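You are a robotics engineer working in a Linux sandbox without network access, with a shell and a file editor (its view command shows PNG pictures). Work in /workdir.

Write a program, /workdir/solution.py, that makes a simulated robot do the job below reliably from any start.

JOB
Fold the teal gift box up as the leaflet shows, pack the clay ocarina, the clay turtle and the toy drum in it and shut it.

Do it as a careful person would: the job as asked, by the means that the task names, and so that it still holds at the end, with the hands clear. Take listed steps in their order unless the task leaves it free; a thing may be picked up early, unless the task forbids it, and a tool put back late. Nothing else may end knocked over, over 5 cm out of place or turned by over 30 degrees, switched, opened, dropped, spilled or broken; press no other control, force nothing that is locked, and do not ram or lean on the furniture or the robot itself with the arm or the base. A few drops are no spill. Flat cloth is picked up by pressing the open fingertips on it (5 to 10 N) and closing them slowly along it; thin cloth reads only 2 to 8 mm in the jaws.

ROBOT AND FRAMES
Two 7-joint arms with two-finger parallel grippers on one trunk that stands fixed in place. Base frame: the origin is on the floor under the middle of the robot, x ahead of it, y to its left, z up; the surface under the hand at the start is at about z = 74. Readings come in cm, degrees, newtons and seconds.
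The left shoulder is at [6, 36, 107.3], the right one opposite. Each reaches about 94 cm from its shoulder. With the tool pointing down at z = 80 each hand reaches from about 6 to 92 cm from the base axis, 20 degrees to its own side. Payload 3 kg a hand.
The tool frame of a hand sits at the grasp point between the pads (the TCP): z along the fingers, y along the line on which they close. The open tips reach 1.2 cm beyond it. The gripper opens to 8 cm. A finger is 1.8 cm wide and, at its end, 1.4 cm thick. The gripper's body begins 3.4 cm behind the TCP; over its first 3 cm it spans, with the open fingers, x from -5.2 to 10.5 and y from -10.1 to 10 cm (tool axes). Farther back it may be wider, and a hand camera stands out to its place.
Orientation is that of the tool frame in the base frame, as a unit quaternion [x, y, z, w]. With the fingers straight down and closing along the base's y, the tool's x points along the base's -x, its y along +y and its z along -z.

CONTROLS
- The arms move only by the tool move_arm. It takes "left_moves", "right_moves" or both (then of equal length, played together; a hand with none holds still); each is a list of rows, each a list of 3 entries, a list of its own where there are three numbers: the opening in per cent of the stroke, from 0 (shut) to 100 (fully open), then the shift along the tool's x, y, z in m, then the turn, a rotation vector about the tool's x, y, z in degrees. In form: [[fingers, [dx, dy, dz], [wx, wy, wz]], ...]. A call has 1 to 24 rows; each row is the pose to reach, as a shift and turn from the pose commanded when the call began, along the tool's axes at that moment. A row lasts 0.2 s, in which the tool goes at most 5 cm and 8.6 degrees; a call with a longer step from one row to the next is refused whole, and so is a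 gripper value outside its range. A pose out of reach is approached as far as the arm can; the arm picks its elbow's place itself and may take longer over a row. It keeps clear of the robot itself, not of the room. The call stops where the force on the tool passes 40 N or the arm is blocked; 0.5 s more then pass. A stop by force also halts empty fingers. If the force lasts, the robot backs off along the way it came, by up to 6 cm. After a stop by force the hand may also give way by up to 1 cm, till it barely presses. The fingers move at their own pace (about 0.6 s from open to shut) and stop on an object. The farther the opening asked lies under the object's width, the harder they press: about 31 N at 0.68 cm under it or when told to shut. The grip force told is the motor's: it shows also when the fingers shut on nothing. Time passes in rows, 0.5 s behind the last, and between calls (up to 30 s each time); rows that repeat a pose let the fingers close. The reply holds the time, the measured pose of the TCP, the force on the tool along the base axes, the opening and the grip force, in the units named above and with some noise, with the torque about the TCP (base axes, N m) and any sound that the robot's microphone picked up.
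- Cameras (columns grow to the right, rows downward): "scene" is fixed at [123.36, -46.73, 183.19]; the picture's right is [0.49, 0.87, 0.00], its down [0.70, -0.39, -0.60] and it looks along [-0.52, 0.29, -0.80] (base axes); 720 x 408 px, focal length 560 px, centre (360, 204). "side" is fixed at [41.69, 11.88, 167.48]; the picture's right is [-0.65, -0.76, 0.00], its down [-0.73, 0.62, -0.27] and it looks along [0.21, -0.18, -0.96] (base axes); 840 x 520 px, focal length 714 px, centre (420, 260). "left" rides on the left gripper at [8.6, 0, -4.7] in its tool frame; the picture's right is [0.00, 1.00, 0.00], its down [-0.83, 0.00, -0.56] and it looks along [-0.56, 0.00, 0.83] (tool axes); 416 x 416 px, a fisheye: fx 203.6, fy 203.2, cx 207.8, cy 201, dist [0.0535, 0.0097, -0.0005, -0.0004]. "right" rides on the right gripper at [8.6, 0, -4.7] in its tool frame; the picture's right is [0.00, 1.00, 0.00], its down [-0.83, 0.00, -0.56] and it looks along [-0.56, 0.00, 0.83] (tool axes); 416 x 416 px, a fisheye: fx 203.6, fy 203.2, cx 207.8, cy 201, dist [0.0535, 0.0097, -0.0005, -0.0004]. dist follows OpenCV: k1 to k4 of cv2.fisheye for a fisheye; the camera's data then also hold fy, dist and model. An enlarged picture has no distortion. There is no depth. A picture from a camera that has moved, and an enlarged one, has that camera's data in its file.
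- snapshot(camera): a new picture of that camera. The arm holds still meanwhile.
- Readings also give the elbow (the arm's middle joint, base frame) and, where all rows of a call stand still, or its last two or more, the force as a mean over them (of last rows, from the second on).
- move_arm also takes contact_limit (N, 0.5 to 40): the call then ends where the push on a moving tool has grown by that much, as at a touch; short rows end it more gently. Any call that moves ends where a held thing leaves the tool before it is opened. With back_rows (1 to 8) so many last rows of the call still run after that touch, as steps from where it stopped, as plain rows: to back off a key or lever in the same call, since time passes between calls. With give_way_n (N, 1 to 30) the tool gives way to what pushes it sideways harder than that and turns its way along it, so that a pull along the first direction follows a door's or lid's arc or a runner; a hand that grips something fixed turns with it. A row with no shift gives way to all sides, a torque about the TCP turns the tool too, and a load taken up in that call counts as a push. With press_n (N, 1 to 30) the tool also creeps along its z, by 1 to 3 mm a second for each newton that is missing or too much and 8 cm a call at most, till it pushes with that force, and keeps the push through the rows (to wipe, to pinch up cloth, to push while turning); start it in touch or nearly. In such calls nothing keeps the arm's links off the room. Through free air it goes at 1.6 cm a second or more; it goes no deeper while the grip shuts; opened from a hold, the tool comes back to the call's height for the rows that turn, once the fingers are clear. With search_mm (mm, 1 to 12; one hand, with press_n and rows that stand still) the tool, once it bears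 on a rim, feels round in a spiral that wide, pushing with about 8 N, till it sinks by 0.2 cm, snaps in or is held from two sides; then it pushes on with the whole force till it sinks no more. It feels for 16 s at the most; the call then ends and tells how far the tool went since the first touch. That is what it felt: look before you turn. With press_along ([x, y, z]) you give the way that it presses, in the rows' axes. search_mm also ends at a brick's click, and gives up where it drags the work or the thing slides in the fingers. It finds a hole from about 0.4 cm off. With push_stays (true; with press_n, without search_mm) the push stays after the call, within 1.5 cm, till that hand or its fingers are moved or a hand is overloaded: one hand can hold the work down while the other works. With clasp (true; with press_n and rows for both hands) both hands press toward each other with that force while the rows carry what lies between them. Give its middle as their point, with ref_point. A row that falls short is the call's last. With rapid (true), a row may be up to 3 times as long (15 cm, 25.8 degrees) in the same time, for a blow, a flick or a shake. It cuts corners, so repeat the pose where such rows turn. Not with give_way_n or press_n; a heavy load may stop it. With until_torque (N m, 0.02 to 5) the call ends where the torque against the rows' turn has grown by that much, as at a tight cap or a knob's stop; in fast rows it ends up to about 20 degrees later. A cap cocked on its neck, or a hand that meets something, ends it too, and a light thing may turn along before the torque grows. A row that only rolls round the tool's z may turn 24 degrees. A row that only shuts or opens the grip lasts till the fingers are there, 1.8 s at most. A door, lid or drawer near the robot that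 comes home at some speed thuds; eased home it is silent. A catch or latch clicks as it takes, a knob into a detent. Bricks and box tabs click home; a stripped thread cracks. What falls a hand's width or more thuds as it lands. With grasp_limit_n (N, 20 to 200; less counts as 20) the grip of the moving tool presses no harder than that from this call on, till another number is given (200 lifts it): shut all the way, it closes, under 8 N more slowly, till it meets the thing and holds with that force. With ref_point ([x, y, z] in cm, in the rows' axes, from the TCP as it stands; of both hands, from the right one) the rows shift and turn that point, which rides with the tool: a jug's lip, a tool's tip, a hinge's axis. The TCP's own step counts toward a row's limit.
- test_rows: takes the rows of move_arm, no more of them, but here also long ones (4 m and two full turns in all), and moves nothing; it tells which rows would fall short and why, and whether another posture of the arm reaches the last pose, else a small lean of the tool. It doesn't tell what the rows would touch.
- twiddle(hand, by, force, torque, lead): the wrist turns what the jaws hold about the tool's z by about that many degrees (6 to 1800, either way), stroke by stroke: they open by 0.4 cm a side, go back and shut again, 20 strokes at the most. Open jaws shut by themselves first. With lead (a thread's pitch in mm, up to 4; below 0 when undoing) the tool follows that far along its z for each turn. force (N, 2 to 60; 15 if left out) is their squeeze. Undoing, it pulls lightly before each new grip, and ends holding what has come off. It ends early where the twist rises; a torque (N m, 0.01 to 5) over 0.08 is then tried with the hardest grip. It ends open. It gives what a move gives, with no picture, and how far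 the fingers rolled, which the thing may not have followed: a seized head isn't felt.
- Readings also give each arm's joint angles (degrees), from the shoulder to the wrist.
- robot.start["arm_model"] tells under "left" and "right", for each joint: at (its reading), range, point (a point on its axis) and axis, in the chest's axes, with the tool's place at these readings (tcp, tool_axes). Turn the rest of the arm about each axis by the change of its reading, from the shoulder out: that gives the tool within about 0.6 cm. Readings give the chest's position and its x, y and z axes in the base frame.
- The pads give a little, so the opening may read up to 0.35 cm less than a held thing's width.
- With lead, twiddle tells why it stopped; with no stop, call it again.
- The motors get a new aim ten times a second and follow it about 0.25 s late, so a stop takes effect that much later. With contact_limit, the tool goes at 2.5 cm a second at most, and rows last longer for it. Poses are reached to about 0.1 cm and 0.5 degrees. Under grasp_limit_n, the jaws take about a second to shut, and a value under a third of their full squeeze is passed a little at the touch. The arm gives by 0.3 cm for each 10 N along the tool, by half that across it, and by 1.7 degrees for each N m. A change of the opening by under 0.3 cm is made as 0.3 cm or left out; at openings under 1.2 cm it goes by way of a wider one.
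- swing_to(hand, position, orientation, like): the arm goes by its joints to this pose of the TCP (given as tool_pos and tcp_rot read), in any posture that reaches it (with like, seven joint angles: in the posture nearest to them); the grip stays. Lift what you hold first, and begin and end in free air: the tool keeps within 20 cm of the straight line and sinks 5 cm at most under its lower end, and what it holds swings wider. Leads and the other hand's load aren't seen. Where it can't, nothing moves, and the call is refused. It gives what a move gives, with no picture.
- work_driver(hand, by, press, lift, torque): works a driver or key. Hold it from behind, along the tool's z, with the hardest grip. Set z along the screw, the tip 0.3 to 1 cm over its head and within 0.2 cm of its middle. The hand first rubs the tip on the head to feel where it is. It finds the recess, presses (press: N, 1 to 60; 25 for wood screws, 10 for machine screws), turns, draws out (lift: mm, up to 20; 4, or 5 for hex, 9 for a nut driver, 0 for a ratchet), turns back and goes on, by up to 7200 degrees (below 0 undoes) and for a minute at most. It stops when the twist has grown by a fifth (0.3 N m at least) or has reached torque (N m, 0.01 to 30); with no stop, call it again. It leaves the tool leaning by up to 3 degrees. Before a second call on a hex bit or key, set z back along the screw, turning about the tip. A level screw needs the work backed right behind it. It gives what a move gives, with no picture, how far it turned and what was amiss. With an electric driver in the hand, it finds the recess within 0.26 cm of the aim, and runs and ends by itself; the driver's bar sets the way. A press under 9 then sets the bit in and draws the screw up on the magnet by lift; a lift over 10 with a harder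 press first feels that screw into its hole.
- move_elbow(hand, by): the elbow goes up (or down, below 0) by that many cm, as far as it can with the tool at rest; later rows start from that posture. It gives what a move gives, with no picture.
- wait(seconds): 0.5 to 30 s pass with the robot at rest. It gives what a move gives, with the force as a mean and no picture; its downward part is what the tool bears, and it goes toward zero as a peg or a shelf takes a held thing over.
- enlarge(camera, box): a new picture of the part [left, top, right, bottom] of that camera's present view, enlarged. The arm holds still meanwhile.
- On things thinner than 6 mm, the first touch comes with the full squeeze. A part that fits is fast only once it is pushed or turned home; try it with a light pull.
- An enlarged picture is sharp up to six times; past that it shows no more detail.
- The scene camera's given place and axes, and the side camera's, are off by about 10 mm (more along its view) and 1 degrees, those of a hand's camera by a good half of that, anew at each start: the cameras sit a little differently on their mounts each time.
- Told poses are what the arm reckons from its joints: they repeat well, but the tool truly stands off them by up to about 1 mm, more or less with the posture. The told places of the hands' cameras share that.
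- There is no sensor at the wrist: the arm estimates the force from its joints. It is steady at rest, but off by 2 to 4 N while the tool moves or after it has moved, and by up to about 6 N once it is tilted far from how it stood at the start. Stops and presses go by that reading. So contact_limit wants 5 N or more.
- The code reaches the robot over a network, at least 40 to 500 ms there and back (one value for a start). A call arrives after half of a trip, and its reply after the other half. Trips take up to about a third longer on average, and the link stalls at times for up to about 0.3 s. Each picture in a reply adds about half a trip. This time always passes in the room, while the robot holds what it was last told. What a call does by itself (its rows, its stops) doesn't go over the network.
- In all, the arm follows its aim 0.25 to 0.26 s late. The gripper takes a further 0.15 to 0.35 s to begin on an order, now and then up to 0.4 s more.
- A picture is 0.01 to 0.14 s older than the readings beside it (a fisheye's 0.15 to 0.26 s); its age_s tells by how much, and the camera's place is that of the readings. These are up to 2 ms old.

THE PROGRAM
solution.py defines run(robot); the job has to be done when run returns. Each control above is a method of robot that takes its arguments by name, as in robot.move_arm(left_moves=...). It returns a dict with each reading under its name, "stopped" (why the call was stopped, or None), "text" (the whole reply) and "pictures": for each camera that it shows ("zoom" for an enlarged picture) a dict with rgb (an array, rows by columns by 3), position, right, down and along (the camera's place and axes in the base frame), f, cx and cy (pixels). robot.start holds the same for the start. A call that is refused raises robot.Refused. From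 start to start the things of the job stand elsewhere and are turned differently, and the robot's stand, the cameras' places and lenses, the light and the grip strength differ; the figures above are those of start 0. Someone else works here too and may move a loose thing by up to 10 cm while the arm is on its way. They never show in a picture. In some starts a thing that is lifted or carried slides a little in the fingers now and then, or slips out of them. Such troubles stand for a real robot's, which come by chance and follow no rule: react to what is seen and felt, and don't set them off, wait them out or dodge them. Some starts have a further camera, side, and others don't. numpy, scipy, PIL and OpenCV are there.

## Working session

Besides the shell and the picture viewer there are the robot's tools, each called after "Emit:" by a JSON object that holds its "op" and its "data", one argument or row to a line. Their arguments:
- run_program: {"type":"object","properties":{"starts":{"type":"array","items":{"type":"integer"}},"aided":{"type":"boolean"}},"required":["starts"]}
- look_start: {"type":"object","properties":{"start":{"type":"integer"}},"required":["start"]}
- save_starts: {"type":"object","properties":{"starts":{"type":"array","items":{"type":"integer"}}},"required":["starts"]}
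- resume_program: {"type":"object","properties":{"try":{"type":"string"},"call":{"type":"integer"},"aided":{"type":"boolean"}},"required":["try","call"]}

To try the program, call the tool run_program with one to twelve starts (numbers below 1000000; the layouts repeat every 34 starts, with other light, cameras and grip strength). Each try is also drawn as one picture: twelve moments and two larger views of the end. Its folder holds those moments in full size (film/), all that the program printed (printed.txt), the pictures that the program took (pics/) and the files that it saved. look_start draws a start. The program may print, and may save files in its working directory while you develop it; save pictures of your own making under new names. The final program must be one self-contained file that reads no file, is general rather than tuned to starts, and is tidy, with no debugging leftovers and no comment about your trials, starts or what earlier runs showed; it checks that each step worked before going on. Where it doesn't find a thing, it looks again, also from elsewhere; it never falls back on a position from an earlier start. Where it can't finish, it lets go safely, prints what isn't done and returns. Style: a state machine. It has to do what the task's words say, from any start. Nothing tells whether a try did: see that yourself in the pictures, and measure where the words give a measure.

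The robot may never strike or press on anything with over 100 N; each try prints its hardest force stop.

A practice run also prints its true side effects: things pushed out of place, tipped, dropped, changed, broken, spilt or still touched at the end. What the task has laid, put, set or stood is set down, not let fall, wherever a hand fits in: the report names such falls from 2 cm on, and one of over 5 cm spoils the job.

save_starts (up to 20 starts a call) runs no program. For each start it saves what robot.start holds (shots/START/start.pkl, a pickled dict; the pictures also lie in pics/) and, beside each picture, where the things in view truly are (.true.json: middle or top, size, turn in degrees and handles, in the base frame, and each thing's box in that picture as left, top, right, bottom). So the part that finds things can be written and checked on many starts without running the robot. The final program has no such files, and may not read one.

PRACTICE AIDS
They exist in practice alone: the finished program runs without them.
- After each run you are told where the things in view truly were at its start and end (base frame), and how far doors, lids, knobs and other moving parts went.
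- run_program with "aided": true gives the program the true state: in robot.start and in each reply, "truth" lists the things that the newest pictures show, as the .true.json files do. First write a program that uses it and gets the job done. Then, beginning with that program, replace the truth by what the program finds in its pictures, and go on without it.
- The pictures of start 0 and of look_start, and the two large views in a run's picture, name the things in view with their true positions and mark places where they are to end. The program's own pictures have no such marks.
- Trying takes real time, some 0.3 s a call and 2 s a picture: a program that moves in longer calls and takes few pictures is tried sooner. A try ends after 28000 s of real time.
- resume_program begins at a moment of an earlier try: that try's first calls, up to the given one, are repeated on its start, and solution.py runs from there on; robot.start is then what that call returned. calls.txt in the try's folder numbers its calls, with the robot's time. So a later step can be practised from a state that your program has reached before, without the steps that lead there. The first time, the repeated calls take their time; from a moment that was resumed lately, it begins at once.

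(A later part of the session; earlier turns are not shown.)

```bash
cd /workdir && cat src/f_steps.py
```

```text
# ---------------------------------------------------------------- folding

def lifted(pose, by):
    return pose._replace(place=pose.place + vec(0, 0, by))


def over(pose, height):
    """That pose with the fingertips at this height over the table."""
    return lifted(pose, TABLE + height - pose.place[2] - TIP * pose.axes[2, 2])


class Crease:
    """One spot on a crease, with a panel of that length lying flat beyond it."""

    def __init__(self, box, way, at, length, beside):
        self.box, self.way, self.at, self.length, self.beside = box, way, at, length, vec(*beside)

    def point(self, out, z):
        return vec(*self.beside + (self.at + out) * unit(self.way), z)

    def on_panel(self, angle, radius):
        """How far out and up the panel's outer face is at that fold and radius."""
        return radius * unit(angle) + SKIN * vec(sind(angle), 1 - cosd(angle))

    def finger_back(self, out, z, head, tilt=0.0, lean=0.0):
        """The back of the shut fingers faces the crease; the hand tilts away from it."""
        sense = sind(self.way - head)
        return self.box.pose(self.point(out, z), head, lean, sense * tilt, aside=-sense * FINGER)

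    def finger_side(self, out, z, lean, ahead=HALF_WIDTH):
        """The side of the shut fingers faces the crease; the camera faces away from it."""
        return self.box.pose(self.point(out, z), self.way, lean, ahead=-ahead)


class Folder:
    """The hand movements that fold the box. Each takes the box as it was last seen."""

    def __init__(self, arms):
        self.arms = arms

    def hold(self, hand, pose, force):
        """Comes down on the card and keeps it pressed to the table."""
        self.arms.go(hand, lifted(pose, 0.6))
        self.arms.touch(hand, lifted(pose, -0.9))
        self.arms.press(hand, force, stay=True)
        if abs(self.arms.measured(hand).place[2] - pose.place[2]) > 0.9:
            raise Failed('the %s hand found nothing to hold down' % hand)

    def take_wall(self, hand, pose, force=30):
        if not 0.12 < self.arms.grip(hand, pose, force) < 0.7:
            raise Failed('the %s hand did not get hold of the card' % hand)

    def lift_edge(self, hand, crease, head, bite, top=48):
        """Feels for a flat panel's edge, bites into it and raises it, so that it then stays off the table."""
        arms, edge = self.arms, crease.length
        out = crease.box.axes @ vec(*unit(crease.way), 0)
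        ready = crease.finger_back(edge + 0.9, 0.05, head)
        arms.go(hand, over(ready, arms.tips(hand)[2] - TABLE), crease.finger_back(edge + 1.1, 1.5, head))
        if arms.touch(hand, ready) and arms.tips(hand)[2] > TABLE + 0.25:
            raise Failed('something lies in the way of the %s hand' % hand)
        free = arms.force(hand)
        for _ in range(4):
            arms.touch(hand, crease.finger_back(edge - 1.2, 0.05, head), step=0.15)
            felt = edge + 0.9 + (arms.measured(hand).place - ready.place) @ out
            arms.go(hand, crease.finger_back(felt - bite, 0.05, head))
            if (arms.force(hand) - free) @ out > 3.3:
                break
        else:
            raise Failed('the %s hand did not feel the edge' % hand)
        crease.at += felt - edge
        arms.go(hand, *[crease.finger_back(*crease.on_panel(a, edge - bite) + (0, 0.05), head,
                                           np.interp(a, (10, 50), (0, 15))) for a in steps(0, top, 3)])
        arms.go(hand, crease.finger_back(edge + 1, 2.2, head, 10), step=1)

    def push_over(self, hand, crease, finger, top, force=0):
        """Gets under a raised panel and folds it to that angle, or till it resists with that force.

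        finger(out, z, angle) gives the poses.
        """
        def at(angle):
            radius = crease.length - np.interp(angle, (15, 50, 90, 130), (0.25, 0.8, 1.2, 1.0))
            return finger(*crease.on_panel(angle, radius) - (0, np.interp(angle, (15, 50, 75), (0.6, 0.4, 0))), angle)

        easy = top - 25 if force else top
        self.arms.go(hand, finger(crease.length + 1, 2.2, 15), finger(crease.length + 0.8, 0.5, 15), at(15))
        self.arms.go(hand, *map(at, steps(15, easy, 5.5)))
        if force:
            self.arms.go(hand, *map(at, steps(easy, top, 1.8)), contact_limit=force)
        self.arms.go(hand, *map(at, steps(easy, 70 if force else 45, 10)))
        self.arms.go(hand, self.arms.raised(hand, 4))

    def drag(self, box, goal):
        """Moves the flat blank to a new stand under the fingertips, which slip by about a fifth of the way."""
        arms = self.arms
        stands = [Box(*box.stand + share * (goal - box.stand)) for share in np.linspace(-0.12, 1.12, 5)]
        ways = {hand: [stand.pose((10.2 * SIDE[hand], 0, 0.45), outward(hand), 8, 0, 6) for stand in stands]
                for hand in HANDS}
        if max(stretch(hand, pose) for hand in HANDS for pose in ways[hand]) > REACH + 1.5:
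            way = [stand.pose((0, 0, 0.45), outward('right'), 8, 0, 6) for stand in stands]
            ways = {'right': way}
            self.stand_aside('left')
        arms.move({hand: [over(way[0], 12), lifted(way[0], 0.6)] for hand, way in ways.items()})
        arms.move({hand: [lifted(way[0], -0.9)] for hand, way in ways.items()}, step=0.3, contact_limit=5)
        arms.move({hand: [arms.aim[hand]] * 5 for hand in ways}, press_n=9)
        arms.move({hand: [lifted(pose, arms.aim[hand].place[2] - pose.place[2]) for pose in way[1:]]
                   for hand, way in ways.items()}, step=0.6, turn=2, press_n=9)
        arms.move({hand: [arms.raised(hand, 3)] for hand in ways}, step=1)

    def slide(self, box, goal):
        """Moves the box to a new stand by a side wall, if one is up."""
        arms = self.arms

        def way(hand):
            slant = 90 - box.folds[hand + ' side']
            return [stand.pose((SIDE[hand] * (SIDE_AT + 3 * sind(slant)), 0, 3.1), 90, 0, -SIDE[hand] * slant)
                    for stand in (box, *sweep(box, goal))]

        hands = [hand for hand in HANDS if box.folds[hand + ' side'] > 55]
        if not hands:
            self.drag(box, goal)
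            return
        hand = min(hands, key=lambda hand: max(stretch(hand, pose) for pose in way(hand)))
        start, *rest = way(hand)
        self.stand_aside(OTHER[hand])
        arms.go(hand, over(start, 16)._replace(opening=3.5), start._replace(opening=3.5))
        self.take_wall(hand, start)
        arms.go(hand, *rest, step=0.8, turn=2)
        arms.go(hand, *[rest[-1]._replace(opening=3.0)] * 2)

    def stand_aside(self, hand):
        self.arms.go(hand, Frame(0, 0).pose((48, 36 * SIDE[hand], 35), 180 - 90 * SIDE[hand], opening=8))

    def fold_side(self, box, hand):
        """Folds a side far past upright, since it springs back, while the other hand holds the base."""
        other, crease = OTHER[hand], Crease(box, outward(hand), SIDE_AT, WALL, (0, 0))
        holding = box.pose((3.8 * SIDE[other], 0, 0.45), outward(other), 10, 0, 4)
        flat = box.folds[hand + ' side'] < 14
        ready = crease.finger_back(WALL + 2, 12, 90) if flat else crease.finger_side(WALL + 1, 12, 9)
        self.arms.move({hand: [ready], other: [over(holding, 12)]})
        self.hold(other, holding, 24)
        if flat:
            self.lift_edge(hand, crease, 90, 0.4, 52)
        self.push_over(hand, crease, lambda out, z, _: crease.finger_side(out, z, 9), 162, 27)

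    def square_sides(self, box):
        """Pushes sides that have sunk upright again, from both hands at once."""
        creases = {hand: Crease(box, outward(hand), SIDE_AT, WALL, (0, 2)) for hand in HANDS}

        def way(*points, **options):
            self.arms.move({hand: [crease.finger_side(out, z, 10) for out, z in points]
                            for hand, crease in creases.items()}, **options)

        way((6, 13), (6, 1.5))
        way((3.5, 1.5), (0.9, 3.6), step=0.5)
        way((-0.3, 3.8), step=0.15, contact_limit=10)
        way((1.5, 3.8), (2, 13), step=1.5)

    def fold_ears(self, box, hand, ends):
        """One open hand sweeps a side's ears in, its inner finger backing the wall; the other holds the far side."""
        arms, s, other = self.arms, SIDE[hand], OTHER[hand]

        def holding(slant, opening=0.0):
            return box.pose((-s * (SIDE_AT + 2.6 * sind(slant)), 0, SKIN + 2.6 * cosd(slant)), 90, 0, s * slant, opening)

        def spanning(end, inner, outer):
            inner, outer = vec(*inner) * (s, end), vec(*outer) * (s, end)
            head = np.degrees(np.arctan2(*(outer - inner)[::-1] * end)) - 90 * s
            return box.pose((*(inner + outer) / 2, 2.6), head, 8 * cosd(outward(hand) - head),
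                            8 * sind(outward(hand) - head), np.linalg.norm(outer - inner) - 1.3)

        arms.move({hand: [box.pose((14 * s, 0, 13), outward(hand), 12, 0, 6.5)], other: [over(holding(8, 5), 12)]})
        arms.go(other, holding(8, 5))
        self.take_wall(other, holding(8))
        arms.go(other, lifted(holding(20), -0.1), turn=4)
        for end in ends:
            way = [spanning(end, *fingers) for fingers in (
                ((5.9, 3), (12.2, 9.3)), ((6.65, 3), (9.3, 10.3)), ((6.65, 2.5), (7, 10.6)), ((6.65, 2), (5, 10)),
                ((6.4, 0.5), (4.4, 8.2)), ((6, -2), (4.4, 5.6)), ((6, -3.5), (5.2, 4.2)), ((6, -4.5), (6, 3.4)))]
            arms.go(hand, lifted(way[0], 6), way[0])
            arms.go(hand, *way[1:], way[-1], step=0.9, turn=4)
            arms.go(hand, *way[-2:2:-1], lifted(way[3], 6), step=1.5)
        arms.go(hand, box.pose((15 * s, 0, 14), outward(hand), 12, 0, 6.5))
        arms.go(other, holding(8), *[holding(8, 4)] * 3, turn=4)

    def hold_lid_flat(self, box, hand):
        pose = box.pose((2.5 * SIDE[hand], 16.5, 0.6), 90, 6, -6 * SIDE[hand], 5)
        self.arms.go(hand, over(pose, 14))
        self.hold(hand, pose, 22)

    def curl_front(self, box):
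        """Stands the inner wall up, to have a handle for the front wall."""
        hand, other = roles(box)
        head, crease = outward(hand), Crease(box, 270, 12.45, INNER_EDGE - 12.45, (0, 0))

        def at(angle):
            """The finger rises with the edge: a downward drag would fold the inner wall before the wall top."""
            out, z = crease.on_panel(angle, crease.length)
            lag = np.interp(angle, (10, 25, 60, 100), (0.8, 0.6, 0.2, 0.6))
            return crease.finger_back(out, z - lag, head, np.interp(angle, (10, 45, 100), (10, 17, 15)))

        self.hold_lid_flat(box, other)
        self.arms.go(hand, crease.finger_back(crease.length + 1, 14, head))
        if box.folds['wall top'] + box.folds['inner wall'] < 14:
            self.lift_edge(hand, crease, head, 0.26, 52)
        self.arms.go(hand, *[crease.finger_back(crease.length + 0.8, z, head, 10) for z in (2.2, 0.3)], at(10))
        self.arms.go(hand, *map(at, steps(10, 100, 4)))
        self.arms.go(hand, *map(at, steps(100, 45, 10)))

    def raise_front(self, box):
        """Grips the inner wall and carries the front wall up by it."""
        arms, (hand, other) = self.arms, roles(box)

        def pose(y, z, opening, tilt=0.0):
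            return box.pose((0, y, z), outward(hand), 0, SIDE[hand] * tilt, opening)

        def carried(angle):
            tilt = np.interp(angle, (0, 30, 90), (0, 10, 15))
            y = -END_AT - WALL * cosd(angle) + np.interp(angle, (0, 20, 70, 90), (-0.33, 0, 0.18, 0))
            return pose(y + 2.25 * sind(tilt), SKIN + WALL * sind(angle) + 2.25 * cosd(tilt), 0, tilt)

        self.hold_lid_flat(box, other)
        arms.go(hand, pose(-13.9, 14, 8), pose(-13.9, 2.2, 8))
        arms.go(hand, *[pose(-12.6 - opening / 6, 2.4 - opening / 40, opening) for opening in steps(8, 1, 0.5)])
        self.take_wall(hand, carried(0))
        arms.go(hand, *map(carried, steps(0, 87, 3)))
        arms.go(hand, *[pose(-7 - opening / 2, 7.6, opening) for opening in steps(0, 8, 1)], pose(-11, 14, 8))

    def hold_ears(self, box, hand):
        """Draws both back ears in and down: that holds the tray, with its sides upright and all ears low."""
        arms = self.arms
        y = np.mean([box.local(box.face(side + ' back ear', (12.55 * s, 10.7)))[1] for side, s in SIDE.items()])
        pose = box.pose((0, y, 5), 90, 32, 0, 8)
        arms.go(hand, over(pose, 14), over(pose, 6.7))
        arms.touch(hand, over(pose, 4.5))
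        arms.press(hand, 14)
        arms.press(hand, 14, [arms.shifted(hand, -0.15 * (8 - opening) * box.axes[:, 1], opening)
                              for opening in np.repeat((7, 6, 5), 4)])
        arms.press(hand, 16, stay=True)
        if arms.tips(hand)[2] < TABLE + 4.3:
            raise Failed('the %s hand slipped off the ears' % hand)

    def lock_front(self, box):
        """Sweeps the inner wall over the ears and down into the tray, and pinches it to the front wall."""
        arms, (hand, other) = self.arms, roles(box)
        s = SIDE[hand]

        def leading(y, z, opening=4.6, tilt=0.0):
            """The back of the finger that faces the lid is there; the hand tilts toward the front."""
            return box.pose((3 * s, y, z), outward(hand), 4, -s * tilt, opening, aside=s * (opening / 2 + FINGER))

        def pinching(opening, tilt=9.0):
            """A front wall that leans outward keeps the tabs from scraping on the base."""
            return box.pose((3 * s, -6.83 - 1.3 * sind(tilt), 1.45), outward(hand), 4, -s * tilt, opening)

        if box.folds['wall top'] + box.folds['inner wall'] < 80:
            keys = (-14.5, 7.3), (-11, 7.6), (-9, 8), (-6, 7.9), (-3.5, 7), (-3, 5.8)
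        else:
            keys = (-6, 7.2, 8, 25), (1, 7.6, 8, 25), (-2, 6.2, 4.8, 15)
        arms.go(hand, lifted(leading(*keys[0]), 7))
        self.hold_ears(box, other)
        arms.go(hand, leading(*keys[0]))
        arms.go(hand, *[leading(*key) for key in keys[1:]], step=0.6, turn=3)
        if arms.go(hand, leading(-2.8, 4.5, 4.1, 6), leading(-3.2, 3.2, 3.4, 8), leading(-3.6, 2, 3, 9),
                   step=0.3, contact_limit=28):
            thickness = np.inf
        else:
            arms.go(hand, *map(pinching, np.repeat((2.8, 2.2, 1.7, 1.2, 0.7), 3)), grasp_limit_n=40)
            thickness = arms.grip(hand, pinching(0), 40)
            arms.go(hand, pinching(0, 0), turn=3)
        arms.go(hand, *[arms.aim[hand]._replace(opening=4.6)] * 3, leading(-3.3, 8), leading(-9, 12))
        arms.go(other, arms.raised(other, 3), step=1)
        if not 0.7 < thickness < 1.15:
            raise Failed('the inner wall does not lie against the front wall')

    def click_tabs(self, box):
        """Presses on the wall top over each tab. Tells whether the tabs were heard to go home."""
        arms, hand = self.arms, roles(box)[0]
        for u in (4, -4):
            pose = box.pose((u * SIDE[hand], -6.7, WALL + 0.3), 90)
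            arms.go(hand, over(pose, 12), lifted(pose, 0.9))
            arms.touch(hand, lifted(pose, -0.6), step=0.15)
            arms.press(hand, 16)
            arms.go(hand, arms.raised(hand, 3))

    def lid_holder(self, box, hand, y, angle, clear=0.0):
        """The pose that holds the lid at y while it slopes by that angle."""
        s, radius = SIDE[hand], y - END_AT
        point = vec(END_AT, 0.45) + radius * unit(angle) + clear * unit(angle + 90)
        return box.pose((4.4 * s, *point), outward(hand), 10, -s * min(angle, 30), 4)

    def hold_lid(self, box, hand, y, slope=0.0):
        """Presses the lid, which may slope up, flat to the table."""
        way = [self.lid_holder(box, hand, y, angle) for angle in steps(slope + 12, 5, 4)]
        self.arms.go(hand, over(way[0], 18), *way)
        self.hold(hand, self.lid_holder(box, hand, y, 0, 0.15), 24)

    def release_lid(self, box, hand, y, slope):
        self.arms.go(hand, *[self.lid_holder(box, hand, y, angle) for angle in steps(0, slope + 8, 3)],
                     self.lid_holder(box, hand, y, slope + 8, 8))

    def hold_front(self, box, hand, lean):
        """Holds the tray down by one finger on the front wall's top."""
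        pose = box.pose((6 * SIDE[hand], -7, WALL + 0.45), 270, lean, 0, 8, aside=-4.7 * SIDE[hand])
        self.arms.go(hand, over(pose, 16))
        self.hold(hand, pose, 15)

    def bend_flap(self, box, at=FLAP_AT):
        """Folds the flap just past upright: it has to stay springy to hold the lid shut. The lid must be held."""
        hand = roles(box)[1]
        head, crease = outward(hand), Crease(box, 90, at, FLAP, (4.4 * SIDE[hand], 0))
        ready = crease.finger_back(FLAP + 1.5, 4.5, head)
        beside = ready._replace(place=ready.place + 9 * SIDE[hand] * box.axes[:, 0])
        self.arms.go(hand, over(beside, 14), beside, ready)
        if box.folds['flap'] < 14:
            self.lift_edge(hand, crease, head, 0.4)
        self.push_over(hand, crease, lambda out, z, angle: crease.finger_back(
            out, z, head, np.interp(angle, (15, 50, 100), (8, 15, 10)), np.interp(angle, (50, 90), (0, 8))), 100)
        self.arms.go(hand, over(beside, 12))

    def raise_back(self, box):
        """Grips the flap and carries the back wall upright by it, then lets the lid sink back."""
        arms, (other, hand) = self.arms, roles(box)
        s = SIDE[hand]

        def carried(angle, bend=0.0, opening=0.0):
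            tilt = np.interp(angle, (0, 40), (0, 12))
            point = vec(END_AT, SKIN) + WALL * unit(angle) + (LID - 0.05) * unit(angle + bend) + 1.5 * unit(90 + tilt)
            return box.pose((3 * s, point[0] + opening / 8, point[1]), outward(hand), 10, -s * tilt, opening)

        self.hold_front(box, other, 15)
        arms.go(hand, over(carried(0, 0, 8), 14), carried(0, 0, 8), *[carried(0, 0, o) for o in steps(8, 1, 0.5)])
        self.take_wall(hand, carried(0))
        arms.go(hand, *[carried(angle, min(6, 0.3 * angle)) for angle in steps(0, 92, 2)])
        arms.go(hand, *map(carried, steps(92, 32, 4)))
        arms.go(hand, carried(32, 0, 3), *[carried(32, 0, 7)] * 2, lifted(carried(32, 0, 7), 7))

    def fold_lid_parts(self, box, hand, flap, wing):
        """With the lid pressed flat, folds the flap and this hand's wing. A wing goes right over, to stay upright."""
        slope, y = box.folds['back wall'] + box.folds['lid'], 16.8 if flap else 19
        crease = Crease(box, outward(hand), WING_AT, WING, (0, 20.2))
        self.hold_lid(box, OTHER[hand], y, slope)
        if flap:
            self.bend_flap(box, FLAP_AT - 0.15)
        if wing:
            self.arms.go(hand, crease.finger_side(WING + 2, 12, 9))
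            if box.folds[hand + ' wing'] < 14:
                self.lift_edge(hand, crease, 90, 0.38)
            self.push_over(hand, crease, lambda out, z, _: crease.finger_side(out, z, 9), 176, 12)
        self.arms.go(hand, box.pose((18 * SIDE[hand], 14, 16), outward(hand)))
        self.release_lid(box, OTHER[hand], y, slope)

    def shut(self, box):
        """Swings the lid over by its flap, bends the flap in against a backstop and pushes the lid home."""
        arms, (other, hand) = self.arms, roles(box)
        s = SIDE[hand]

        def on_lid(back, lid, inset):
            return vec(END_AT, SKIN) + WALL * unit(back) + (LID - inset) * unit(back + lid) + SKIN * unit(back + lid - 90)

        def on_flap(back, lid, flap, out):
            return (on_lid(back, lid, 0) - SKIN * unit(back + lid - 90)
                    + out * unit(back + lid + flap) + SKIN * unit(back + lid + flap - 90))

        def pose(point, tilt, opening, aside):
            return box.pose((3 * s, *point), outward(hand), 8, s * tilt, opening, aside=s * aside)

        def pushing(back, lid, flap, tilt, opening):
            pad = back + lid + flap > 180 - tilt
            return pose(on_flap(back, lid, flap, 3.4 - FINGER * pad), tilt, opening, -opening / 2 - FINGER * (not pad))

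        def tucking(back, lid, flap, inset, hover):
            point = on_flap(back, lid, flap, 2.2)
            span = point - on_lid(back, lid, inset) - hover * unit(back + lid - 90)
            return pose(point, np.degrees(np.arctan2(span[1], -span[0])), np.linalg.norm(span), -np.linalg.norm(span) / 2)

        def closing(back, lid, tilt, opening):
            return pose(on_lid(back, lid, 2.6), tilt, opening, opening / 2)

        def through(shape, *keys, **options):
            way = []
            for a, b in zip(vec(*keys), vec(*keys[1:])):
                count = int(max(abs(sum(b[:2] - a[:2])) / 2.5, abs(b[2] - a[2]) / 5)) + 1
                way += [shape(*a + (b - a) * share) for share in steps(0, 1, 1 / count)]
            return arms.go(hand, *way, **options)

        def backstop(y, z, u=0.0, lean=33):
            return box.pose((s * u, y, z), 90, lean, 0, 8)

        back, lid, flap = (box.folds[name] for name in ('back wall', 'lid', 'flap'))
        first, last = (back, lid, flap, 10, 2), (89, 54, 57, -16, 3.6)
        if back + lid < 110:
            self.hold_front(box, other, 22)
            behind = pushing(*first)._replace(place=pushing(*first).place + 1.5 * box.axes[:, 1])
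            arms.go(hand, lifted(behind, 8), behind, pushing(*first))
            keys = [(back + 6, lid + 5, flap + 8, 12, 2), (48, 16, 60, 15, 3), (70, 22, 62, 15, 3.6)]
            through(pushing, first, keys[0], *[key for key in keys[1:] if sum(key[:2]) > back + lid + 18],
                    (88, 30, 61, 10, 3.6))
            arms.go(other, arms.raised(other, 1), box.pose((-14 * s, -9, 9), 270, 22, 0, 8, aside=4.7 * s))
            through(pushing, (88, 30, 61, 10, 3.6), last)
        else:
            arms.go(hand, lifted(pushing(*last), 12))
            arms.go(hand, pushing(*last), step=0.6)
        arms.go(other, box.pose((-26 * s, 2, 14), outward(other), opening=8), backstop(14, 12, -22, 10),
                backstop(12.5, 6), backstop(10, 4))
        arms.go(other, backstop(8.05, 4), step=0.4)
        through(tucking, (89, 54, 57, 0.8, 0.8), (89, 56, 70, 1.2, 0.7), (89, 58, 85, 1.8, 0.4), (89, 60, 107, 2.4, 0.2),
                (89, 68, 107, 2.6, 0))
        jammed = through(tucking, (89, 68, 107, 2.6, 0), (89, 77, 107, 2.6, 0), contact_limit=14)
        if not jammed:
            through(closing, (89, 77, -35, 3.1), (89, 78, -12, 4), (89, 80, 5, 4.6))
        arms.go(other, backstop(11, 4.2), backstop(14, 14, -20, 10))
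        if jammed:
            raise Failed('the flap caught on the front wall')
        through(closing, (89, 80, 5, 4.6), (88.5, 86, 5, 4.6), (88.5, 92.5, 4, 4.6), step=0.2)
        arms.go(hand, arms.raised(hand, 1.5), step=0.4)
```

```bash
cd /workdir && cat src/g_job.py
```

```text
# ---------------------------------------------------------------- the job

WIDE, CLOSE = [53, 46, 363, 356], [128, 116, 288, 276]      # parts of a hand camera's picture
SIDES = ['left side', 'right side']
EARS = [hand + end for hand in HANDS for end in (' back ear', ' front ear')]
FRONT = ['front wall', 'wall top', 'inner wall']
TOP = ['back wall', 'lid', 'flap', 'left wing', 'right wing']
OVERVIEWS = [{'left': ((62, 15, 30), 180, -34), 'right': ((59, -15, 30), 180, -34)},
             {'left': ((64, 8, 29), 0, 0), 'right': ((67, -24, 29), 0, 0)},
             {'left': ((70, 12, 30), 90, -10), 'right': ((70, -18, 30), 270, 10)}]


class Job:
    """The state machine. Each state acts, looks at the result and names the state that follows."""

    def __init__(self, robot):
        self.robot = robot
        self.arms = Arms(robot)
        self.folder = Folder(self.arms)
        self.mounts = {hand: np.zeros(6) for hand in HANDS}
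        self.box = self.desk = None
        self.toys = {}
        self.loose = []         # creases that may have moved since the last look
        self.expected = {}      # where the step under way should leave them

    # -- looking

    def view(self, hand, part=WIDE):
        picture = self.robot.enlarge(camera=hand, box=part)['pictures']['zoom']
        view = View(hand, picture, self.arms.measured(hand).axes)
        view.mount(self.mounts[hand])
        return view

    def rise(self):
        """Takes both hands straight up, clear of the box."""
        low = TABLE + 16 - min(self.arms.tips(hand)[2] for hand in HANDS)
        if low > 1:
            self.arms.move({hand: [self.arms.raised(hand, np.clip(TABLE + 30 - self.arms.tips(hand)[2], 0, low))]
                            for hand in HANDS})

    def views_from(self, poses):
        self.rise()
        self.arms.move({hand: [pose] * 3 for hand, pose in poses.items()})
        for hand in HANDS:
            self.arms.settle(hand)
        return [self.view(hand) for hand in HANDS]

    def overview(self, index):
        return self.views_from({hand: Frame(0, 0).pose(*spot, opening=8) for hand, spot in OVERVIEWS[index].items()})

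    def views_of_box(self):
        span = self.box.local(self.box.refolded(self.expected).edges())[:, 1]
        return self.views_from({hand: self.box.pose((15 * SIDE[hand], (span.min() + span.max()) / 2, 28),
                                                    outward(hand), opening=8) for hand in HANDS})

    def match(self, views):
        """The box that explains these views best, starting from what was last seen and what was expected."""
        guesses = [self.box.refolded(self.expected), self.box][:2 if self.expected else 1]
        best = min((fit_box(views, guess, self.loose) for guess in guesses), key=lambda box: misfit(views, box))
        if misfit(views, best) > 0.06:
            found = [fit_box(views, box, self.loose) for guess in guesses for box in search_box(views, guess.folds)]
            best = min([best, *found], key=lambda box: misfit(views, box))
        return best

    def look(self):
        """Finds the box and the toys anew. A box that has moved far is looked at again from its new place."""
        for attempt in range(4):
            views = self.views_of_box() if attempt != 2 else self.overview(0)
            found = self.match(views)
            good = misfit(views, found) < 0.15
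            moved = np.linalg.norm((found.origin - self.box.origin))
            if good:
                self.box, self.expected = found, {}
                self.see_toys(views)
                if moved < 5 and attempt != 2:
                    return
        raise Failed('the box is not to be made out')

    def see_toys(self, views):
        """Notes where the toys are; one that these views don't show keeps its place."""
        seen = {name: find_toy(views, kind, self.desk, self.box) for name, kind in KINDS.items()}
        self.toys.update({name: toy for name, toy in seen.items() if toy})
        return [name for name, toy in seen.items() if toy]

    def folded(self, names, least):
        return all(self.box.folds[name] > least for name in names)

    # -- states

    def survey(self):
        """Finds the flat blank, and by it the true mounts of the cameras; then the table and the toys."""
        views = self.overview(0)
        found = search_box(views, {})
        if not found:
            found = search_box(self.overview(2), {})
        if not found:
            raise Failed('the blank is not in sight')
        self.box = min(found, key=lambda box: misfit(views, box))
        views += self.views_of_box() + self.overview(1)
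        box, mounts = calibrate(views, self.box)
        if max(np.median(np.abs(view.gaps(box, view.skyline(box)))) for view in views) > 0.8:
            raise Failed('the views of the blank disagree')
        self.box, self.mounts, self.desk = box, mounts, Desk(views, box)
        self.see_toys(views)
        return 'place'

    def site(self, phase, *later, always=False):
        """Slides the box if the phase can't well be done where it stands. Tells whether it did."""
        siting = Siting(self.box, self.desk, self.toys)
        trouble = siting.trouble(self.box.stand, phase) + lack(6, abs(self.box.stand[2] - siting.yaw))
        if trouble < 1.2 and not always:
            return False
        goal = siting.best(phase, later)
        if np.abs(goal - self.box.stand).max() < 1.5 or not always and siting.trouble(goal, phase) > trouble - 0.8:
            return False
        self.folder.slide(self.box, goal)
        self.box = Box(*goal, self.box.folds)
        self.look()
        return True

    def place(self):
        return 'place' if self.site('tray', 'lid', 'shut', always=True) and self.site('tray', 'lid', 'shut') else 'sides'

    def sides(self):
        self.loose = SIDES
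        hands = [hand for hand in ('right', 'left') if not self.folded([hand + ' side'], 73)]
        if not hands:
            return 'ears'
        if not self.site('tray', 'lid', 'shut'):
            self.expected = {hands[0] + ' side': 82}
            self.folder.fold_side(self.box, hands[0])
            self.look()
        return 'sides'

    def ears(self):
        self.loose = SIDES + EARS
        if not self.folded(SIDES, 62):
            self.expected = dict.fromkeys(SIDES, 76)
            self.folder.square_sides(self.box)
            self.look()
            return 'ears'
        for hand in ('right', 'left'):
            ends = {end: hand + name for end, name in ((1, ' back ear'), (-1, ' front ear'))
                    if not self.folded([hand + name], 62)}
            if ends:
                if not self.site('tray', 'lid', 'shut'):
                    self.expected = dict.fromkeys(ends.values(), 84)
                    self.folder.fold_ears(self.box, hand, ends)
                    self.look()
                return 'ears'
        return 'front wall'

    def front_wall(self):
        self.loose = SIDES + FRONT
        folds = self.box.folds
        if folds['front wall'] > 22:
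            return 'inner wall'
        if self.site('tray', 'lid', 'shut'):
            return 'front wall'
        if folds['wall top'] + folds['inner wall'] < 30:
            self.expected = {'wall top': 32, 'inner wall': 13}
            self.folder.curl_front(self.box)
        else:
            self.expected = {'front wall': 40}
            self.folder.raise_front(self.box)
        self.look()
        return 'front wall'

    def inner_wall(self):
        self.expected = dict.fromkeys(SIDES + EARS + FRONT, 90)
        self.folder.lock_front(self.box)
        self.box, self.loose = self.box.refolded(self.expected), SIDES + ['front wall']
        self.look()
        return 'tabs' if self.folded(['front wall'], 80) else 'inner wall'

    def tabs(self):
        self.folder.click_tabs(self.box)
        self.look()
        return 'back wall' if self.arms.clicks else 'inner wall'

    def back_wall(self):
        self.loose = TOP
        if self.folded(['back wall'], 13):
            return 'lid parts'
        if self.site('lid', 'shut'):
            return 'back wall'
        if not self.folded(['flap'], 30):
            self.expected = {'flap': 50}
            self.folder.hold_lid(self.box, roles(self.box)[0], 16.8)
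            self.folder.bend_flap(self.box)
        else:
            self.expected = {'back wall': 23, 'lid': 8, 'flap': 30}
            self.folder.raise_back(self.box)
        self.look()
        return 'back wall'

    def lid_parts(self):
        other, hand = roles(self.box)
        flap, wing = not self.folded(['flap'], 42), not self.folded([hand + ' wing'], 86)
        if not flap and not wing:
            hand, wing = other, not self.folded([other + ' wing'], 86)
            if not wing:
                return 'pack'
        if not self.site('lid', 'shut'):
            self.expected = {name: angle for name, angle, due in (('flap', 50, flap), (hand + ' wing', 93, wing)) if due}
            self.folder.fold_lid_parts(self.box, hand, flap, wing)
            self.look()
        return 'lid parts'

    def unpacked(self):
        return [name for name in KINDS if name not in self.toys or not stowed(name, self.toys[name], self.box, 0.4)]

    def pack(self):
        if not self.unpacked():
            return 'shut'
        name = self.unpacked()[0]
        if name not in self.toys:
            if not any(name in self.see_toys(self.overview(index)) for index in range(len(OVERVIEWS))):
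                raise Failed('the %s is not in sight' % name)
        else:
            self.lay_in(name, *self.pick_up(name))
            self.look()
        return 'pack'

    def surroundings(self, name):
        others = {other: toy for other, toy in self.toys.items() if other != name}
        return others, np.vstack([self.desk.obstacles, self.box.edges(), toy_points(others)])

    def pick_up(self, name):
        """Goes to the toy, takes a last close look at it and grips it. Gives the hand and where it is to go."""
        arms = self.arms
        others, points = self.surroundings(name)
        slots = {hand: slot(name, hand, self.box, others, points) for hand in HANDS}
        ways = grasps(name, self.toys[name], points)
        hand = min(ways, key=lambda hand: ways[hand][0] + slots[hand][0])
        pose = ways[hand][1]
        self.folder.stand_aside(OTHER[hand])
        above = pose._replace(place=pose.place - 9 * pose.axes[:, 2])
        arms.go(hand, over(above, 20), above, above, above)
        planned = self.toys.pop(name)
        toy = find_toy([self.view(hand, CLOSE)], KINDS[name], self.desk, self.box)
        if toy:
            self.toys[name] = toy
        if not toy or np.linalg.norm(toy.place - planned.place) > 1.5:
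            raise Failed('the %s is not where it was seen' % name)
        pose = pose._replace(place=pose.place + toy.place - planned.place)
        arms.go(hand, pose._replace(place=pose.place - 2.8 * pose.axes[:, 2]), step=2.5)
        if arms.touch(hand, pose, step=0.5) and arms.aim[hand].place[2] > pose.place[2] + 0.7:
            raise Failed('the fingers met something beside the %s' % name)
        if arms.grip(hand, arms.aim[hand], 22) < 2.5:
            raise Failed('the %s was missed' % name)
        return hand, slots[hand][1]

    def lay_in(self, name, hand, goal):
        arms, width = self.arms, self.arms.opening(hand)
        _, points = self.surroundings(name)
        start, goal = arms.aim[hand], goal._replace(opening=0.0)
        for height in np.arange(7.5, 18, 1.5):
            way = [over(start, height), over(goal, height)]
            if all(clearance(pose._replace(opening=width), points, KINDS[name].radius) > 1
                   for pose in arms.between(hand, *way)):
                break
        del self.toys[name]
        arms.go(hand, *way, step=2.5, turn=7)
        arms.go(hand, lifted(goal, 1.5), step=1.5)
        if arms.opening(hand) < 2.5:
            raise Failed('the %s has slipped out' % name)
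        arms.touch(hand, lifted(goal, -0.6), step=0.25)
        arms.go(hand, *[arms.aim[hand]._replace(opening=min(8.0, arms.opening(hand) + 0.9))] * 4)
        arms.go(hand, arms.raised(hand, 6), step=1.5)

    def is_shut(self):
        return self.box.folds['back wall'] + self.box.folds['lid'] > 174

    def shut(self):
        if self.site('shut'):
            return 'shut'
        self.expected = {'back wall': 89, 'lid': 91, 'flap': 90}
        self.folder.shut(self.box)
        self.look()
        return 'done' if self.is_shut() else 'shut'

    # -- running

    def let_go(self):
        """After a mishap: sets down what is carried, opens the fingers a little and lifts both hands clear."""
        arms = self.arms
        try:
            for hand in HANDS:
                if arms.holds_toy(hand):
                    arms.touch(hand, over(arms.aim[hand], GRASP_LEVEL), step=0.5)
            arms.move({hand: [arms.raised(hand, 0.5, min(8.0, arms.opening(hand) + 1))] * 3 for hand in HANDS})
            self.rise()
        except (Failed, self.robot.Refused) as error:
            print('While letting go:', error)

    def run(self, state='survey'):
        visits = Counter()
        while state != 'done':
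            visits[state] += 1
            if visits[state] > VISITS[state]:
                self.let_go()
                print('Not done:', ', '.join(list(VISITS)[list(VISITS).index(state):]))
                return
            try:
                if self.arms.upset and self.desk:
                    self.look()
                self.arms.upset = False
                state = getattr(self, state.replace(' ', '_'))()
            except (Failed, self.robot.Refused) as error:
                print('Trouble with %s: %s' % (state, error))
                self.let_go()
                self.arms.upset = True
        print('The box is folded, packed and shut.')


VISITS = {'survey': 4, 'place': 4, 'sides': 9, 'ears': 8, 'front wall': 8, 'inner wall': 4, 'tabs': 3, 'back wall': 9,
          'lid parts': 6, 'pack': 14, 'shut': 5}


def run(robot):
    Job(robot).run()
```

```bash
cd /workdir && cat src/c_box.py src/d_eyes.py
```

```text
# ---------------------------------------------------------------- the card

SKIN = 0.15             # half the card's thickness
SIDE_AT, END_AT = 7.65, 7.16    # creases round the base, from its middle
WALL = 5.11             # height of the walls
INNER_EDGE = 17.72      # free edge of the inner wall in the flat blank
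LID = 13.3
FLAP_AT, FLAP = 25.57, 4.3
WING_AT, WING = 7.19, 4.28

Panel = namedtuple('Panel', 'parent way at outline')


def whole(*half):
    """An outline that is symmetric about the box's middle line."""
    return [*half, *[(-u, y) for u, y in reversed(half)]]


def cut_blank():
    """The panels of the flat blank. Each hangs on its parent by a crease at that distance that way."""
    panels = {
        'base': Panel(None, 0, 0, whole((SIDE_AT, -END_AT), (SIDE_AT, END_AT))),
        'front wall': Panel('base', 270, END_AT, whole((7.8, -END_AT), (7.8, -12.27))),
        'wall top': Panel('front wall', 270, 12.27, whole((7.35, -12.27), (7.35, -12.95))),
        'inner wall': Panel('wall top', 270, 12.95, whole((7.35, -12.95), (7.02, -INNER_EDGE), (6.05, -INNER_EDGE),
                                                          (5.65, -18.02), (2.7, -18.02), (2.35, -INNER_EDGE))),
        'back wall': Panel('base', 90, END_AT, whole((7.8, END_AT), (7.8, 12.27))),
        'lid': Panel('back wall', 90, 12.27, whole((WING_AT, 12.27), (WING_AT, FLAP_AT))),
        'flap': Panel('lid', 90, FLAP_AT, whole((6.72, FLAP_AT), (5.52, 29.89))),
    }
    wing = vec((WING_AT, 13), (8.3, 13.25), (9.45, 14.3), (10.6, 15.9), (11.47, 17.65), (11.47, 23.15), (WING_AT, 25))
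    side = vec((SIDE_AT, -6.82), (12.75, -6.82), (12.75, 6.82), (SIDE_AT, 6.82))
    ear = vec((7.95, 6.82), (12.55, 6.82), (12.55, 10.7), (11.6, 12.65), (7.95, 12.7))
    for hand, s in SIDE.items():
        panels[hand + ' wing'] = Panel('lid', 90 - 90 * s, WING_AT, wing * (s, 1))
        panels[hand + ' side'] = Panel('base', 90 - 90 * s, SIDE_AT, side * (s, 1))
        panels[hand + ' back ear'] = Panel(hand + ' side', 90, 6.82, ear * (s, 1))
        panels[hand + ' front ear'] = Panel(hand + ' side', 270, 6.82, ear * (s, -1))
    return panels


PANELS = cut_blank()
CREASES = [name for name in PANELS if name != 'base']


def rim(outline, spacing):
    """Points along an outline, and the outward direction at each."""
    corners = vec(*outline)
    sense = np.sign(cv2.contourArea(corners.astype(np.float32), True))
    points, outward = [], []
    for a, b in zip(corners, np.roll(corners, -1, 0)):
        length = np.linalg.norm(b - a)
        count = int(np.ceil(length / spacing))
        points += [a + (b - a) * (k + 0.5) / count for k in range(count)]
        outward += [vec(b[1] - a[1], a[0] - b[0]) * sense / length] * count
    return vec(*points), vec(*outward)


RIMS = {name: rim(panel.outline, 0.6) for name, panel in PANELS.items()}


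class Box(Frame):
    """Where the box stands and how far each crease is folded."""

    def __init__(self, x, y, yaw, folds=None):
        super().__init__(x, y, yaw, mirror=sind(yaw) < 0)
        self.stand = vec(x, y, yaw)
        self.folds = {**dict.fromkeys(CREASES, 0.0), **(folds or {})}
        self.placed = {'base': (self.axes, self.world((0, 0, SKIN)))}
        for name in CREASES:
            parent, way, at, _ = PANELS[name]
            out, up, angle = vec(*unit(way), 0), vec(0, 0, 1), self.folds[name]
            turn = (np.eye(3) + (cosd(angle) - 1) * (np.outer(out, out) + np.outer(up, up))
                    + sind(angle) * (np.outer(up, out) - np.outer(out, up)))
            axes, origin = self.placed[parent]
            self.placed[name] = axes @ turn, origin + axes @ (out - turn @ out) * at

    def refolded(self, folds):
        return Box(*self.stand, {**self.folds, **folds})

    def face(self, name, points, eye=None):
        """Points of the flat blank where that panel has them now: on the face turned to the eye, if given."""
        axes, origin = self.placed[name]
        lift = 0.0 if eye is None else SKIN * np.sign((eye - origin) @ axes[:, 2])
        return origin + np.asarray(points, float) @ axes[:, :2].T + lift * axes[:, 2]

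    def edges(self):
        return np.vstack([self.face(name, RIMS[name][0]) for name in PANELS])


# ---------------------------------------------------------------- pictures

def disc(radius):
    return cv2.getStructuringElement(cv2.MORPH_ELLIPSE, (2 * radius + 1,) * 2)


def morph(mask, operation, radius):
    return cv2.morphologyEx(mask.astype(np.uint8), operation, disc(radius)) > 0


def sample(image, pixels):
    return map_coordinates(image, pixels[:, ::-1].T, order=1, mode='nearest')


class View:
    """An undistorted picture of a hand's camera, sorted by colour."""

    def __init__(self, hand, picture, tool_axes):
        self.hand, self.tool_axes = hand, tool_axes
        self.told = vec(*picture['position']), np.c_[picture['right'], picture['down'], picture['along']]
        self.f, self.centre = picture['f'], vec(picture['cx'], picture['cy']) - 0.5
        self.rgb = cv2.GaussianBlur(picture['rgb'].astype(np.float32), (0, 0), 0.7)
        self.hue, self.saturation, self.value = cv2.split(cv2.cvtColor(self.rgb / 255, cv2.COLOR_RGB2HSV))
        red, green, blue = cv2.split(self.rgb)
        tint = (green + blue) / 2 - red - 0.04 * green
        foreign = morph((self.saturation < 0.2) | (self.hue < 150) & (self.hue > 70) | (self.hue > 208)
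                        & (self.hue < 260), cv2.MORPH_OPEN, 2)
        self.unknown = morph(foreign, cv2.MORPH_DILATE, 2)
        self.teal = morph((tint > 0) & ~foreign, cv2.MORPH_OPEN, 1)
        fine = (cv2.resize(tint, None, fx=3, fy=3) > 0).astype(np.uint8)
        fine &= cv2.resize(morph(self.teal, cv2.MORPH_DILATE, 1).astype(np.uint8), None, fx=3, fy=3)
        outside, inside = (cv2.distanceTransform(mask, cv2.DIST_L2, 5) for mask in (1 - fine, fine))
        self.gap = (outside - inside + fine - 0.5)[1::3, 1::3] / 3
        self.mount(np.zeros(6))

    def mount(self, error):
        """Corrects the told camera by a shift and a turn in the tool's axes."""
        place, axes = self.told
        self.eye = place + self.tool_axes @ error[:3]
        self.axes = Rotation.from_rotvec(self.tool_axes @ np.radians(error[3:])).as_matrix() @ axes

    def project(self, points):
        seen = (points - self.eye) @ self.axes
        return self.centre + self.f * seen[..., :2] / np.maximum(seen[..., 2:], 1)

    def floor(self, pixels, z):
        """Where the rays through these pixels meet the level z."""
        rays = np.c_[(pixels - self.centre) / self.f, np.ones(len(pixels))] @ self.axes.T
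        return self.eye + rays * (z - self.eye[2]) / np.minimum(rays[:, 2:], -0.05)

    def shows(self, pixels):
        return np.all((pixels > 2) & (pixels < vec(*self.hue.shape[::-1]) - 3), axis=-1)

    def silhouette(self, box):
        mask = np.zeros(self.hue.shape, np.uint8)
        for name, panel in PANELS.items():
            corners = self.project(box.face(name, panel.outline, self.eye))
            cv2.fillPoly(mask, [np.round(corners * 16).astype(np.int32)], 1, shift=4)
        return morph(mask, cv2.MORPH_CLOSE, 1)

    def skyline(self, box):
        """For each panel, the points of its rim that lie on the outline of the whole box."""
        filled = self.silhouette(box).astype(np.float32)
        depth = cv2.distanceTransform(filled.astype(np.uint8), cv2.DIST_L2, 3)
        picks = {}
        for name, (points, outward) in RIMS.items():
            pixels = self.project(box.face(name, points, self.eye))
            beyond = self.project(box.face(name, points + 0.5 * outward, self.eye))
            keep = (sample(depth, pixels) < 1.6) & (sample(depth, beyond) < sample(depth, pixels) + 0.2)
            picks[name] = points[keep & self.shows(pixels) & (sample(self.unknown.astype(np.float32), pixels) < 0.5)]
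        return picks

    def gaps(self, box, picks):
        """How many pixels each of those points lies off the teal outline."""
        return sample(self.gap, self.project(np.vstack([box.face(n, p, self.eye) for n, p in picks.items()])))


def misfit(views, box):
    """The share of the box's silhouettes that disagrees with the teal in the pictures."""
    wrong = area = 0
    for view in views:
        drawn = view.silhouette(box)
        _, labels = cv2.connectedComponents(view.teal.astype(np.uint8))
        teal = np.isin(labels, labels[drawn & view.teal])
        wrong += np.sum((drawn ^ morph(teal, cv2.MORPH_CLOSE, 2)) & ~view.unknown)
        area += np.sum(drawn & ~view.unknown)
    return wrong / max(area, 1)


def fit(views, build, start, spread, slacks):
    """Adjusts the numbers from which build makes the box till its outline lies on the teal one."""
    numbers = start
    for slack in slacks:
        box = build(numbers)
        picks = [view.skyline(box) for view in views]

        def residuals(values):
            trial = build(values)
            gaps = np.concatenate([view.gaps(trial, pick) for view, pick in zip(views, picks)]) / slack
            return np.r_[np.sign(gaps) * np.sqrt(np.log1p(gaps ** 2)), (values - start) / spread]

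        for _ in range(3):
            now = residuals(numbers)
            slopes = np.array([residuals(numbers + nudge) - now for nudge in np.diag(spread) / 100]).T * 100
            step = np.linalg.lstsq(slopes, -now, rcond=None)[0] * spread
            numbers = min((numbers + share * step for share in (0.0, 0.3, 1.0, 2.0)),
                          key=lambda values: np.sum(residuals(values) ** 2))
    return numbers


def fit_box(views, guess, loose, slacks=(8, 4, 2, 1)):
    """Fits the box's stand and the loose creases."""
    def build(values):
        return Box(*values[:3], {**guess.folds, **dict(zip(loose, values[3:]))})

    start = np.r_[guess.stand, [guess.folds[name] for name in loose]]
    return build(fit(views, build, start, np.r_[4, 4, 10, [20] * len(loose)], slacks))


def search_box(views, folds):
    """Finds the box, folded like that, anywhere on the table by the biggest teal patch of each view."""
    found = []
    flat = np.vstack([Box(0, 0, 90, folds).face(name, RIMS[name][0]) for name in PANELS])[:, :2]
    behind = -(flat[:, 0].min() + flat[:, 0].max()) / 2
    for view in views:
        count, labels, stats, _ = cv2.connectedComponentsWithStats(view.teal.astype(np.uint8))
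        if count < 2:
            continue
        pixels = np.argwhere(labels == 1 + np.argmax(stats[1:, cv2.CC_STAT_AREA]))[:, ::-1]
        (x, y), size, angle = cv2.minAreaRect(view.floor(pixels, TABLE + 1)[:, :2].astype(np.float32))
        for way in (angle + 90 * (size[0] < size[1]) + turn for turn in (0, 180)):
            found.append(fit_box(views, Box(*(vec(x, y) - behind * unit(way)), way - 90, folds), [], (16, 8, 4)))
    return found


def calibrate(views, box):
    """Fits the flat blank and the mounts of both cameras together."""
    def build(values):
        for view in views:
            view.mount(values[3:].reshape(2, 6)[HANDS.index(view.hand)])
        return Box(*values[:3], box.folds)

    spread = np.r_[4, 4, 10, np.tile([0.5, 0.5, 0.5, 0.6, 0.6, 0.6], 2)]
    numbers = fit(views, build, np.r_[box.stand, np.zeros(12)], spread, (6, 3, 1.5, 1, 1))
    return build(numbers), dict(zip(HANDS, numbers[3:].reshape(2, 6)))


# ---------------------------------------------------------------- toys and table

Kind = namedtuple('Kind', 'hues level bulge sizes radius slot')
Toy = namedtuple('Toy', 'place heading')
KINDS = {
    'clay ocarina': Kind((208, 260), 1.2, 1.1, (2.55, 1.9), 2.7, (-3.4, 1.6)),
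    'clay turtle': Kind((70, 150), 1.2, 1.0, (2.15, 1.8), 3.3, (2.9, 1.6)),
    'toy drum': Kind(None, 2.2, 0.0, (2.05, 2.05), 2.1, (-0.6, -2.9)),
}


def sightings(view, kind, floor):
    """The patches that look like that toy standing on this floor, each with how far off its size is."""
    if kind.hues:
        mask = (view.hue > kind.hues[0]) & (view.hue < kind.hues[1]) & (view.saturation > 0.15)
    else:
        mask = (view.saturation < 0.31) & (view.value > 0.75 * np.median(view.value[view.saturation > 0.35]))
    mask = morph(morph(morph(mask, cv2.MORPH_OPEN, 1), cv2.MORPH_CLOSE, 2), cv2.MORPH_OPEN, 3)
    for contour in cv2.findContours(mask.astype(np.uint8), cv2.RETR_EXTERNAL, cv2.CHAIN_APPROX_NONE)[0]:
        hull = cv2.convexHull(contour)
        pixels = hull[:, 0].astype(float)
        if not view.shows(pixels).all() or cv2.contourArea(contour) < 0.8 * cv2.contourArea(hull):
            continue
        m = cv2.moments(view.floor(pixels, floor + kind.level)[:, :2].astype(np.float32))
        if m['m00'] < 4:
            continue
        place = vec(m['m10'] / m['m00'], m['m01'] / m['m00'], floor)
        slant = (place - view.eye)[:2] / (view.eye[2] - floor - kind.level) * kind.bulge
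        squares, ways = np.linalg.eigh(4 * vec((m['mu20'], m['mu11']), (m['mu11'], m['mu02'])) / m['m00']
                                       - np.outer(slant, slant))
        off = np.abs(np.sqrt(np.abs(squares[::-1])) - kind.sizes).max()
        if off < 0.6:
            yield off + np.linalg.norm(place - view.eye) / 100, Toy(place, np.degrees(np.arctan2(*ways[::-1, 1])))


class Desk:
    """The clear part of the table: its near and right edges, and what stands round it."""

    CELL = 0.5
    GRID = np.dstack(np.meshgrid(np.arange(10, 110, CELL), np.arange(-55, 55, CELL), [TABLE], indexing='ij'))

    def __init__(self, views, box):
        shape = self.GRID.shape[:2]
        clear, votes = np.zeros(shape, bool), np.zeros(shape)
        for view in views:
            drawn = view.silhouette(box)
            round_it = morph(drawn, cv2.MORPH_DILATE, 14) & ~drawn & (view.saturation > 0.3)
            like = ((np.abs(view.hue - np.median(view.hue[round_it])) < 6)
                    & (view.saturation > 0.6 * np.median(view.saturation[round_it])))
            pixels = view.project(self.GRID.reshape(-1, 3))
            wood, card, shown = ((view.shows(pixels) & (sample(mask.astype(np.float32), pixels) > 0.5)).reshape(shape)
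                                 for mask in (morph(like, cv2.MORPH_OPEN, 3), drawn, ~drawn & ~view.unknown))
            clear |= wood | card
            votes += 2 * wood - 1.0 * shown
        row, column = self.cell(box.origin)
        first_row = np.argmin(np.cumsum(votes[:row, column:column + 40].sum(axis=1))) + 1
        first_column = np.argmin(np.cumsum(votes[first_row:row + 30, :column].sum(axis=0))) + 1
        self.near, self.right = self.GRID[first_row, first_column, :2]
        clear[:first_row] = clear[:, :first_column] = False
        _, labels = cv2.connectedComponents(morph(morph(clear, cv2.MORPH_CLOSE, 1), cv2.MORPH_OPEN, 2).astype(np.uint8))
        self.clear = morph(labels == labels[row, column], cv2.MORPH_CLOSE, 8)
        border = morph(self.clear, cv2.MORPH_DILATE, 1) & ~self.clear
        border[:first_row + 6] = border[:, :first_column + 6] = False
        feet = self.GRID[border][::3]
        self.obstacles = np.vstack([feet + vec(0, LEAFLET_LEAN * z, z) for z in (1, 5, 9, 13, 17)])

    def cell(self, place):
        index = np.round((place[:2] - self.GRID[0, 0, :2]) / self.CELL).astype(int)
        return tuple(np.clip(index, 0, vec(*self.GRID.shape[:2]).astype(int) - 1))

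    def holds(self, place):
        return self.clear[self.cell(place)]


def find_toy(views, kind, desk, box):
    """The best sighting of that toy on the table or on the card, or None."""
    seen = [found for view in views for found in sightings(view, kind, TABLE) if desk.holds(found[1].place)]
    if not seen:
        return None
    toy = min(seen, key=lambda found: found[0])[1]
    if np.all(np.abs(box.local(toy.place)[:2]) < (SIDE_AT, END_AT)):
        seen = [found for view in views for found in sightings(view, kind, TABLE + 2 * SKIN)
                if np.linalg.norm(found[1].place - toy.place) < 2]
    return min(seen, key=lambda found: found[0])[1] if seen else toy
```

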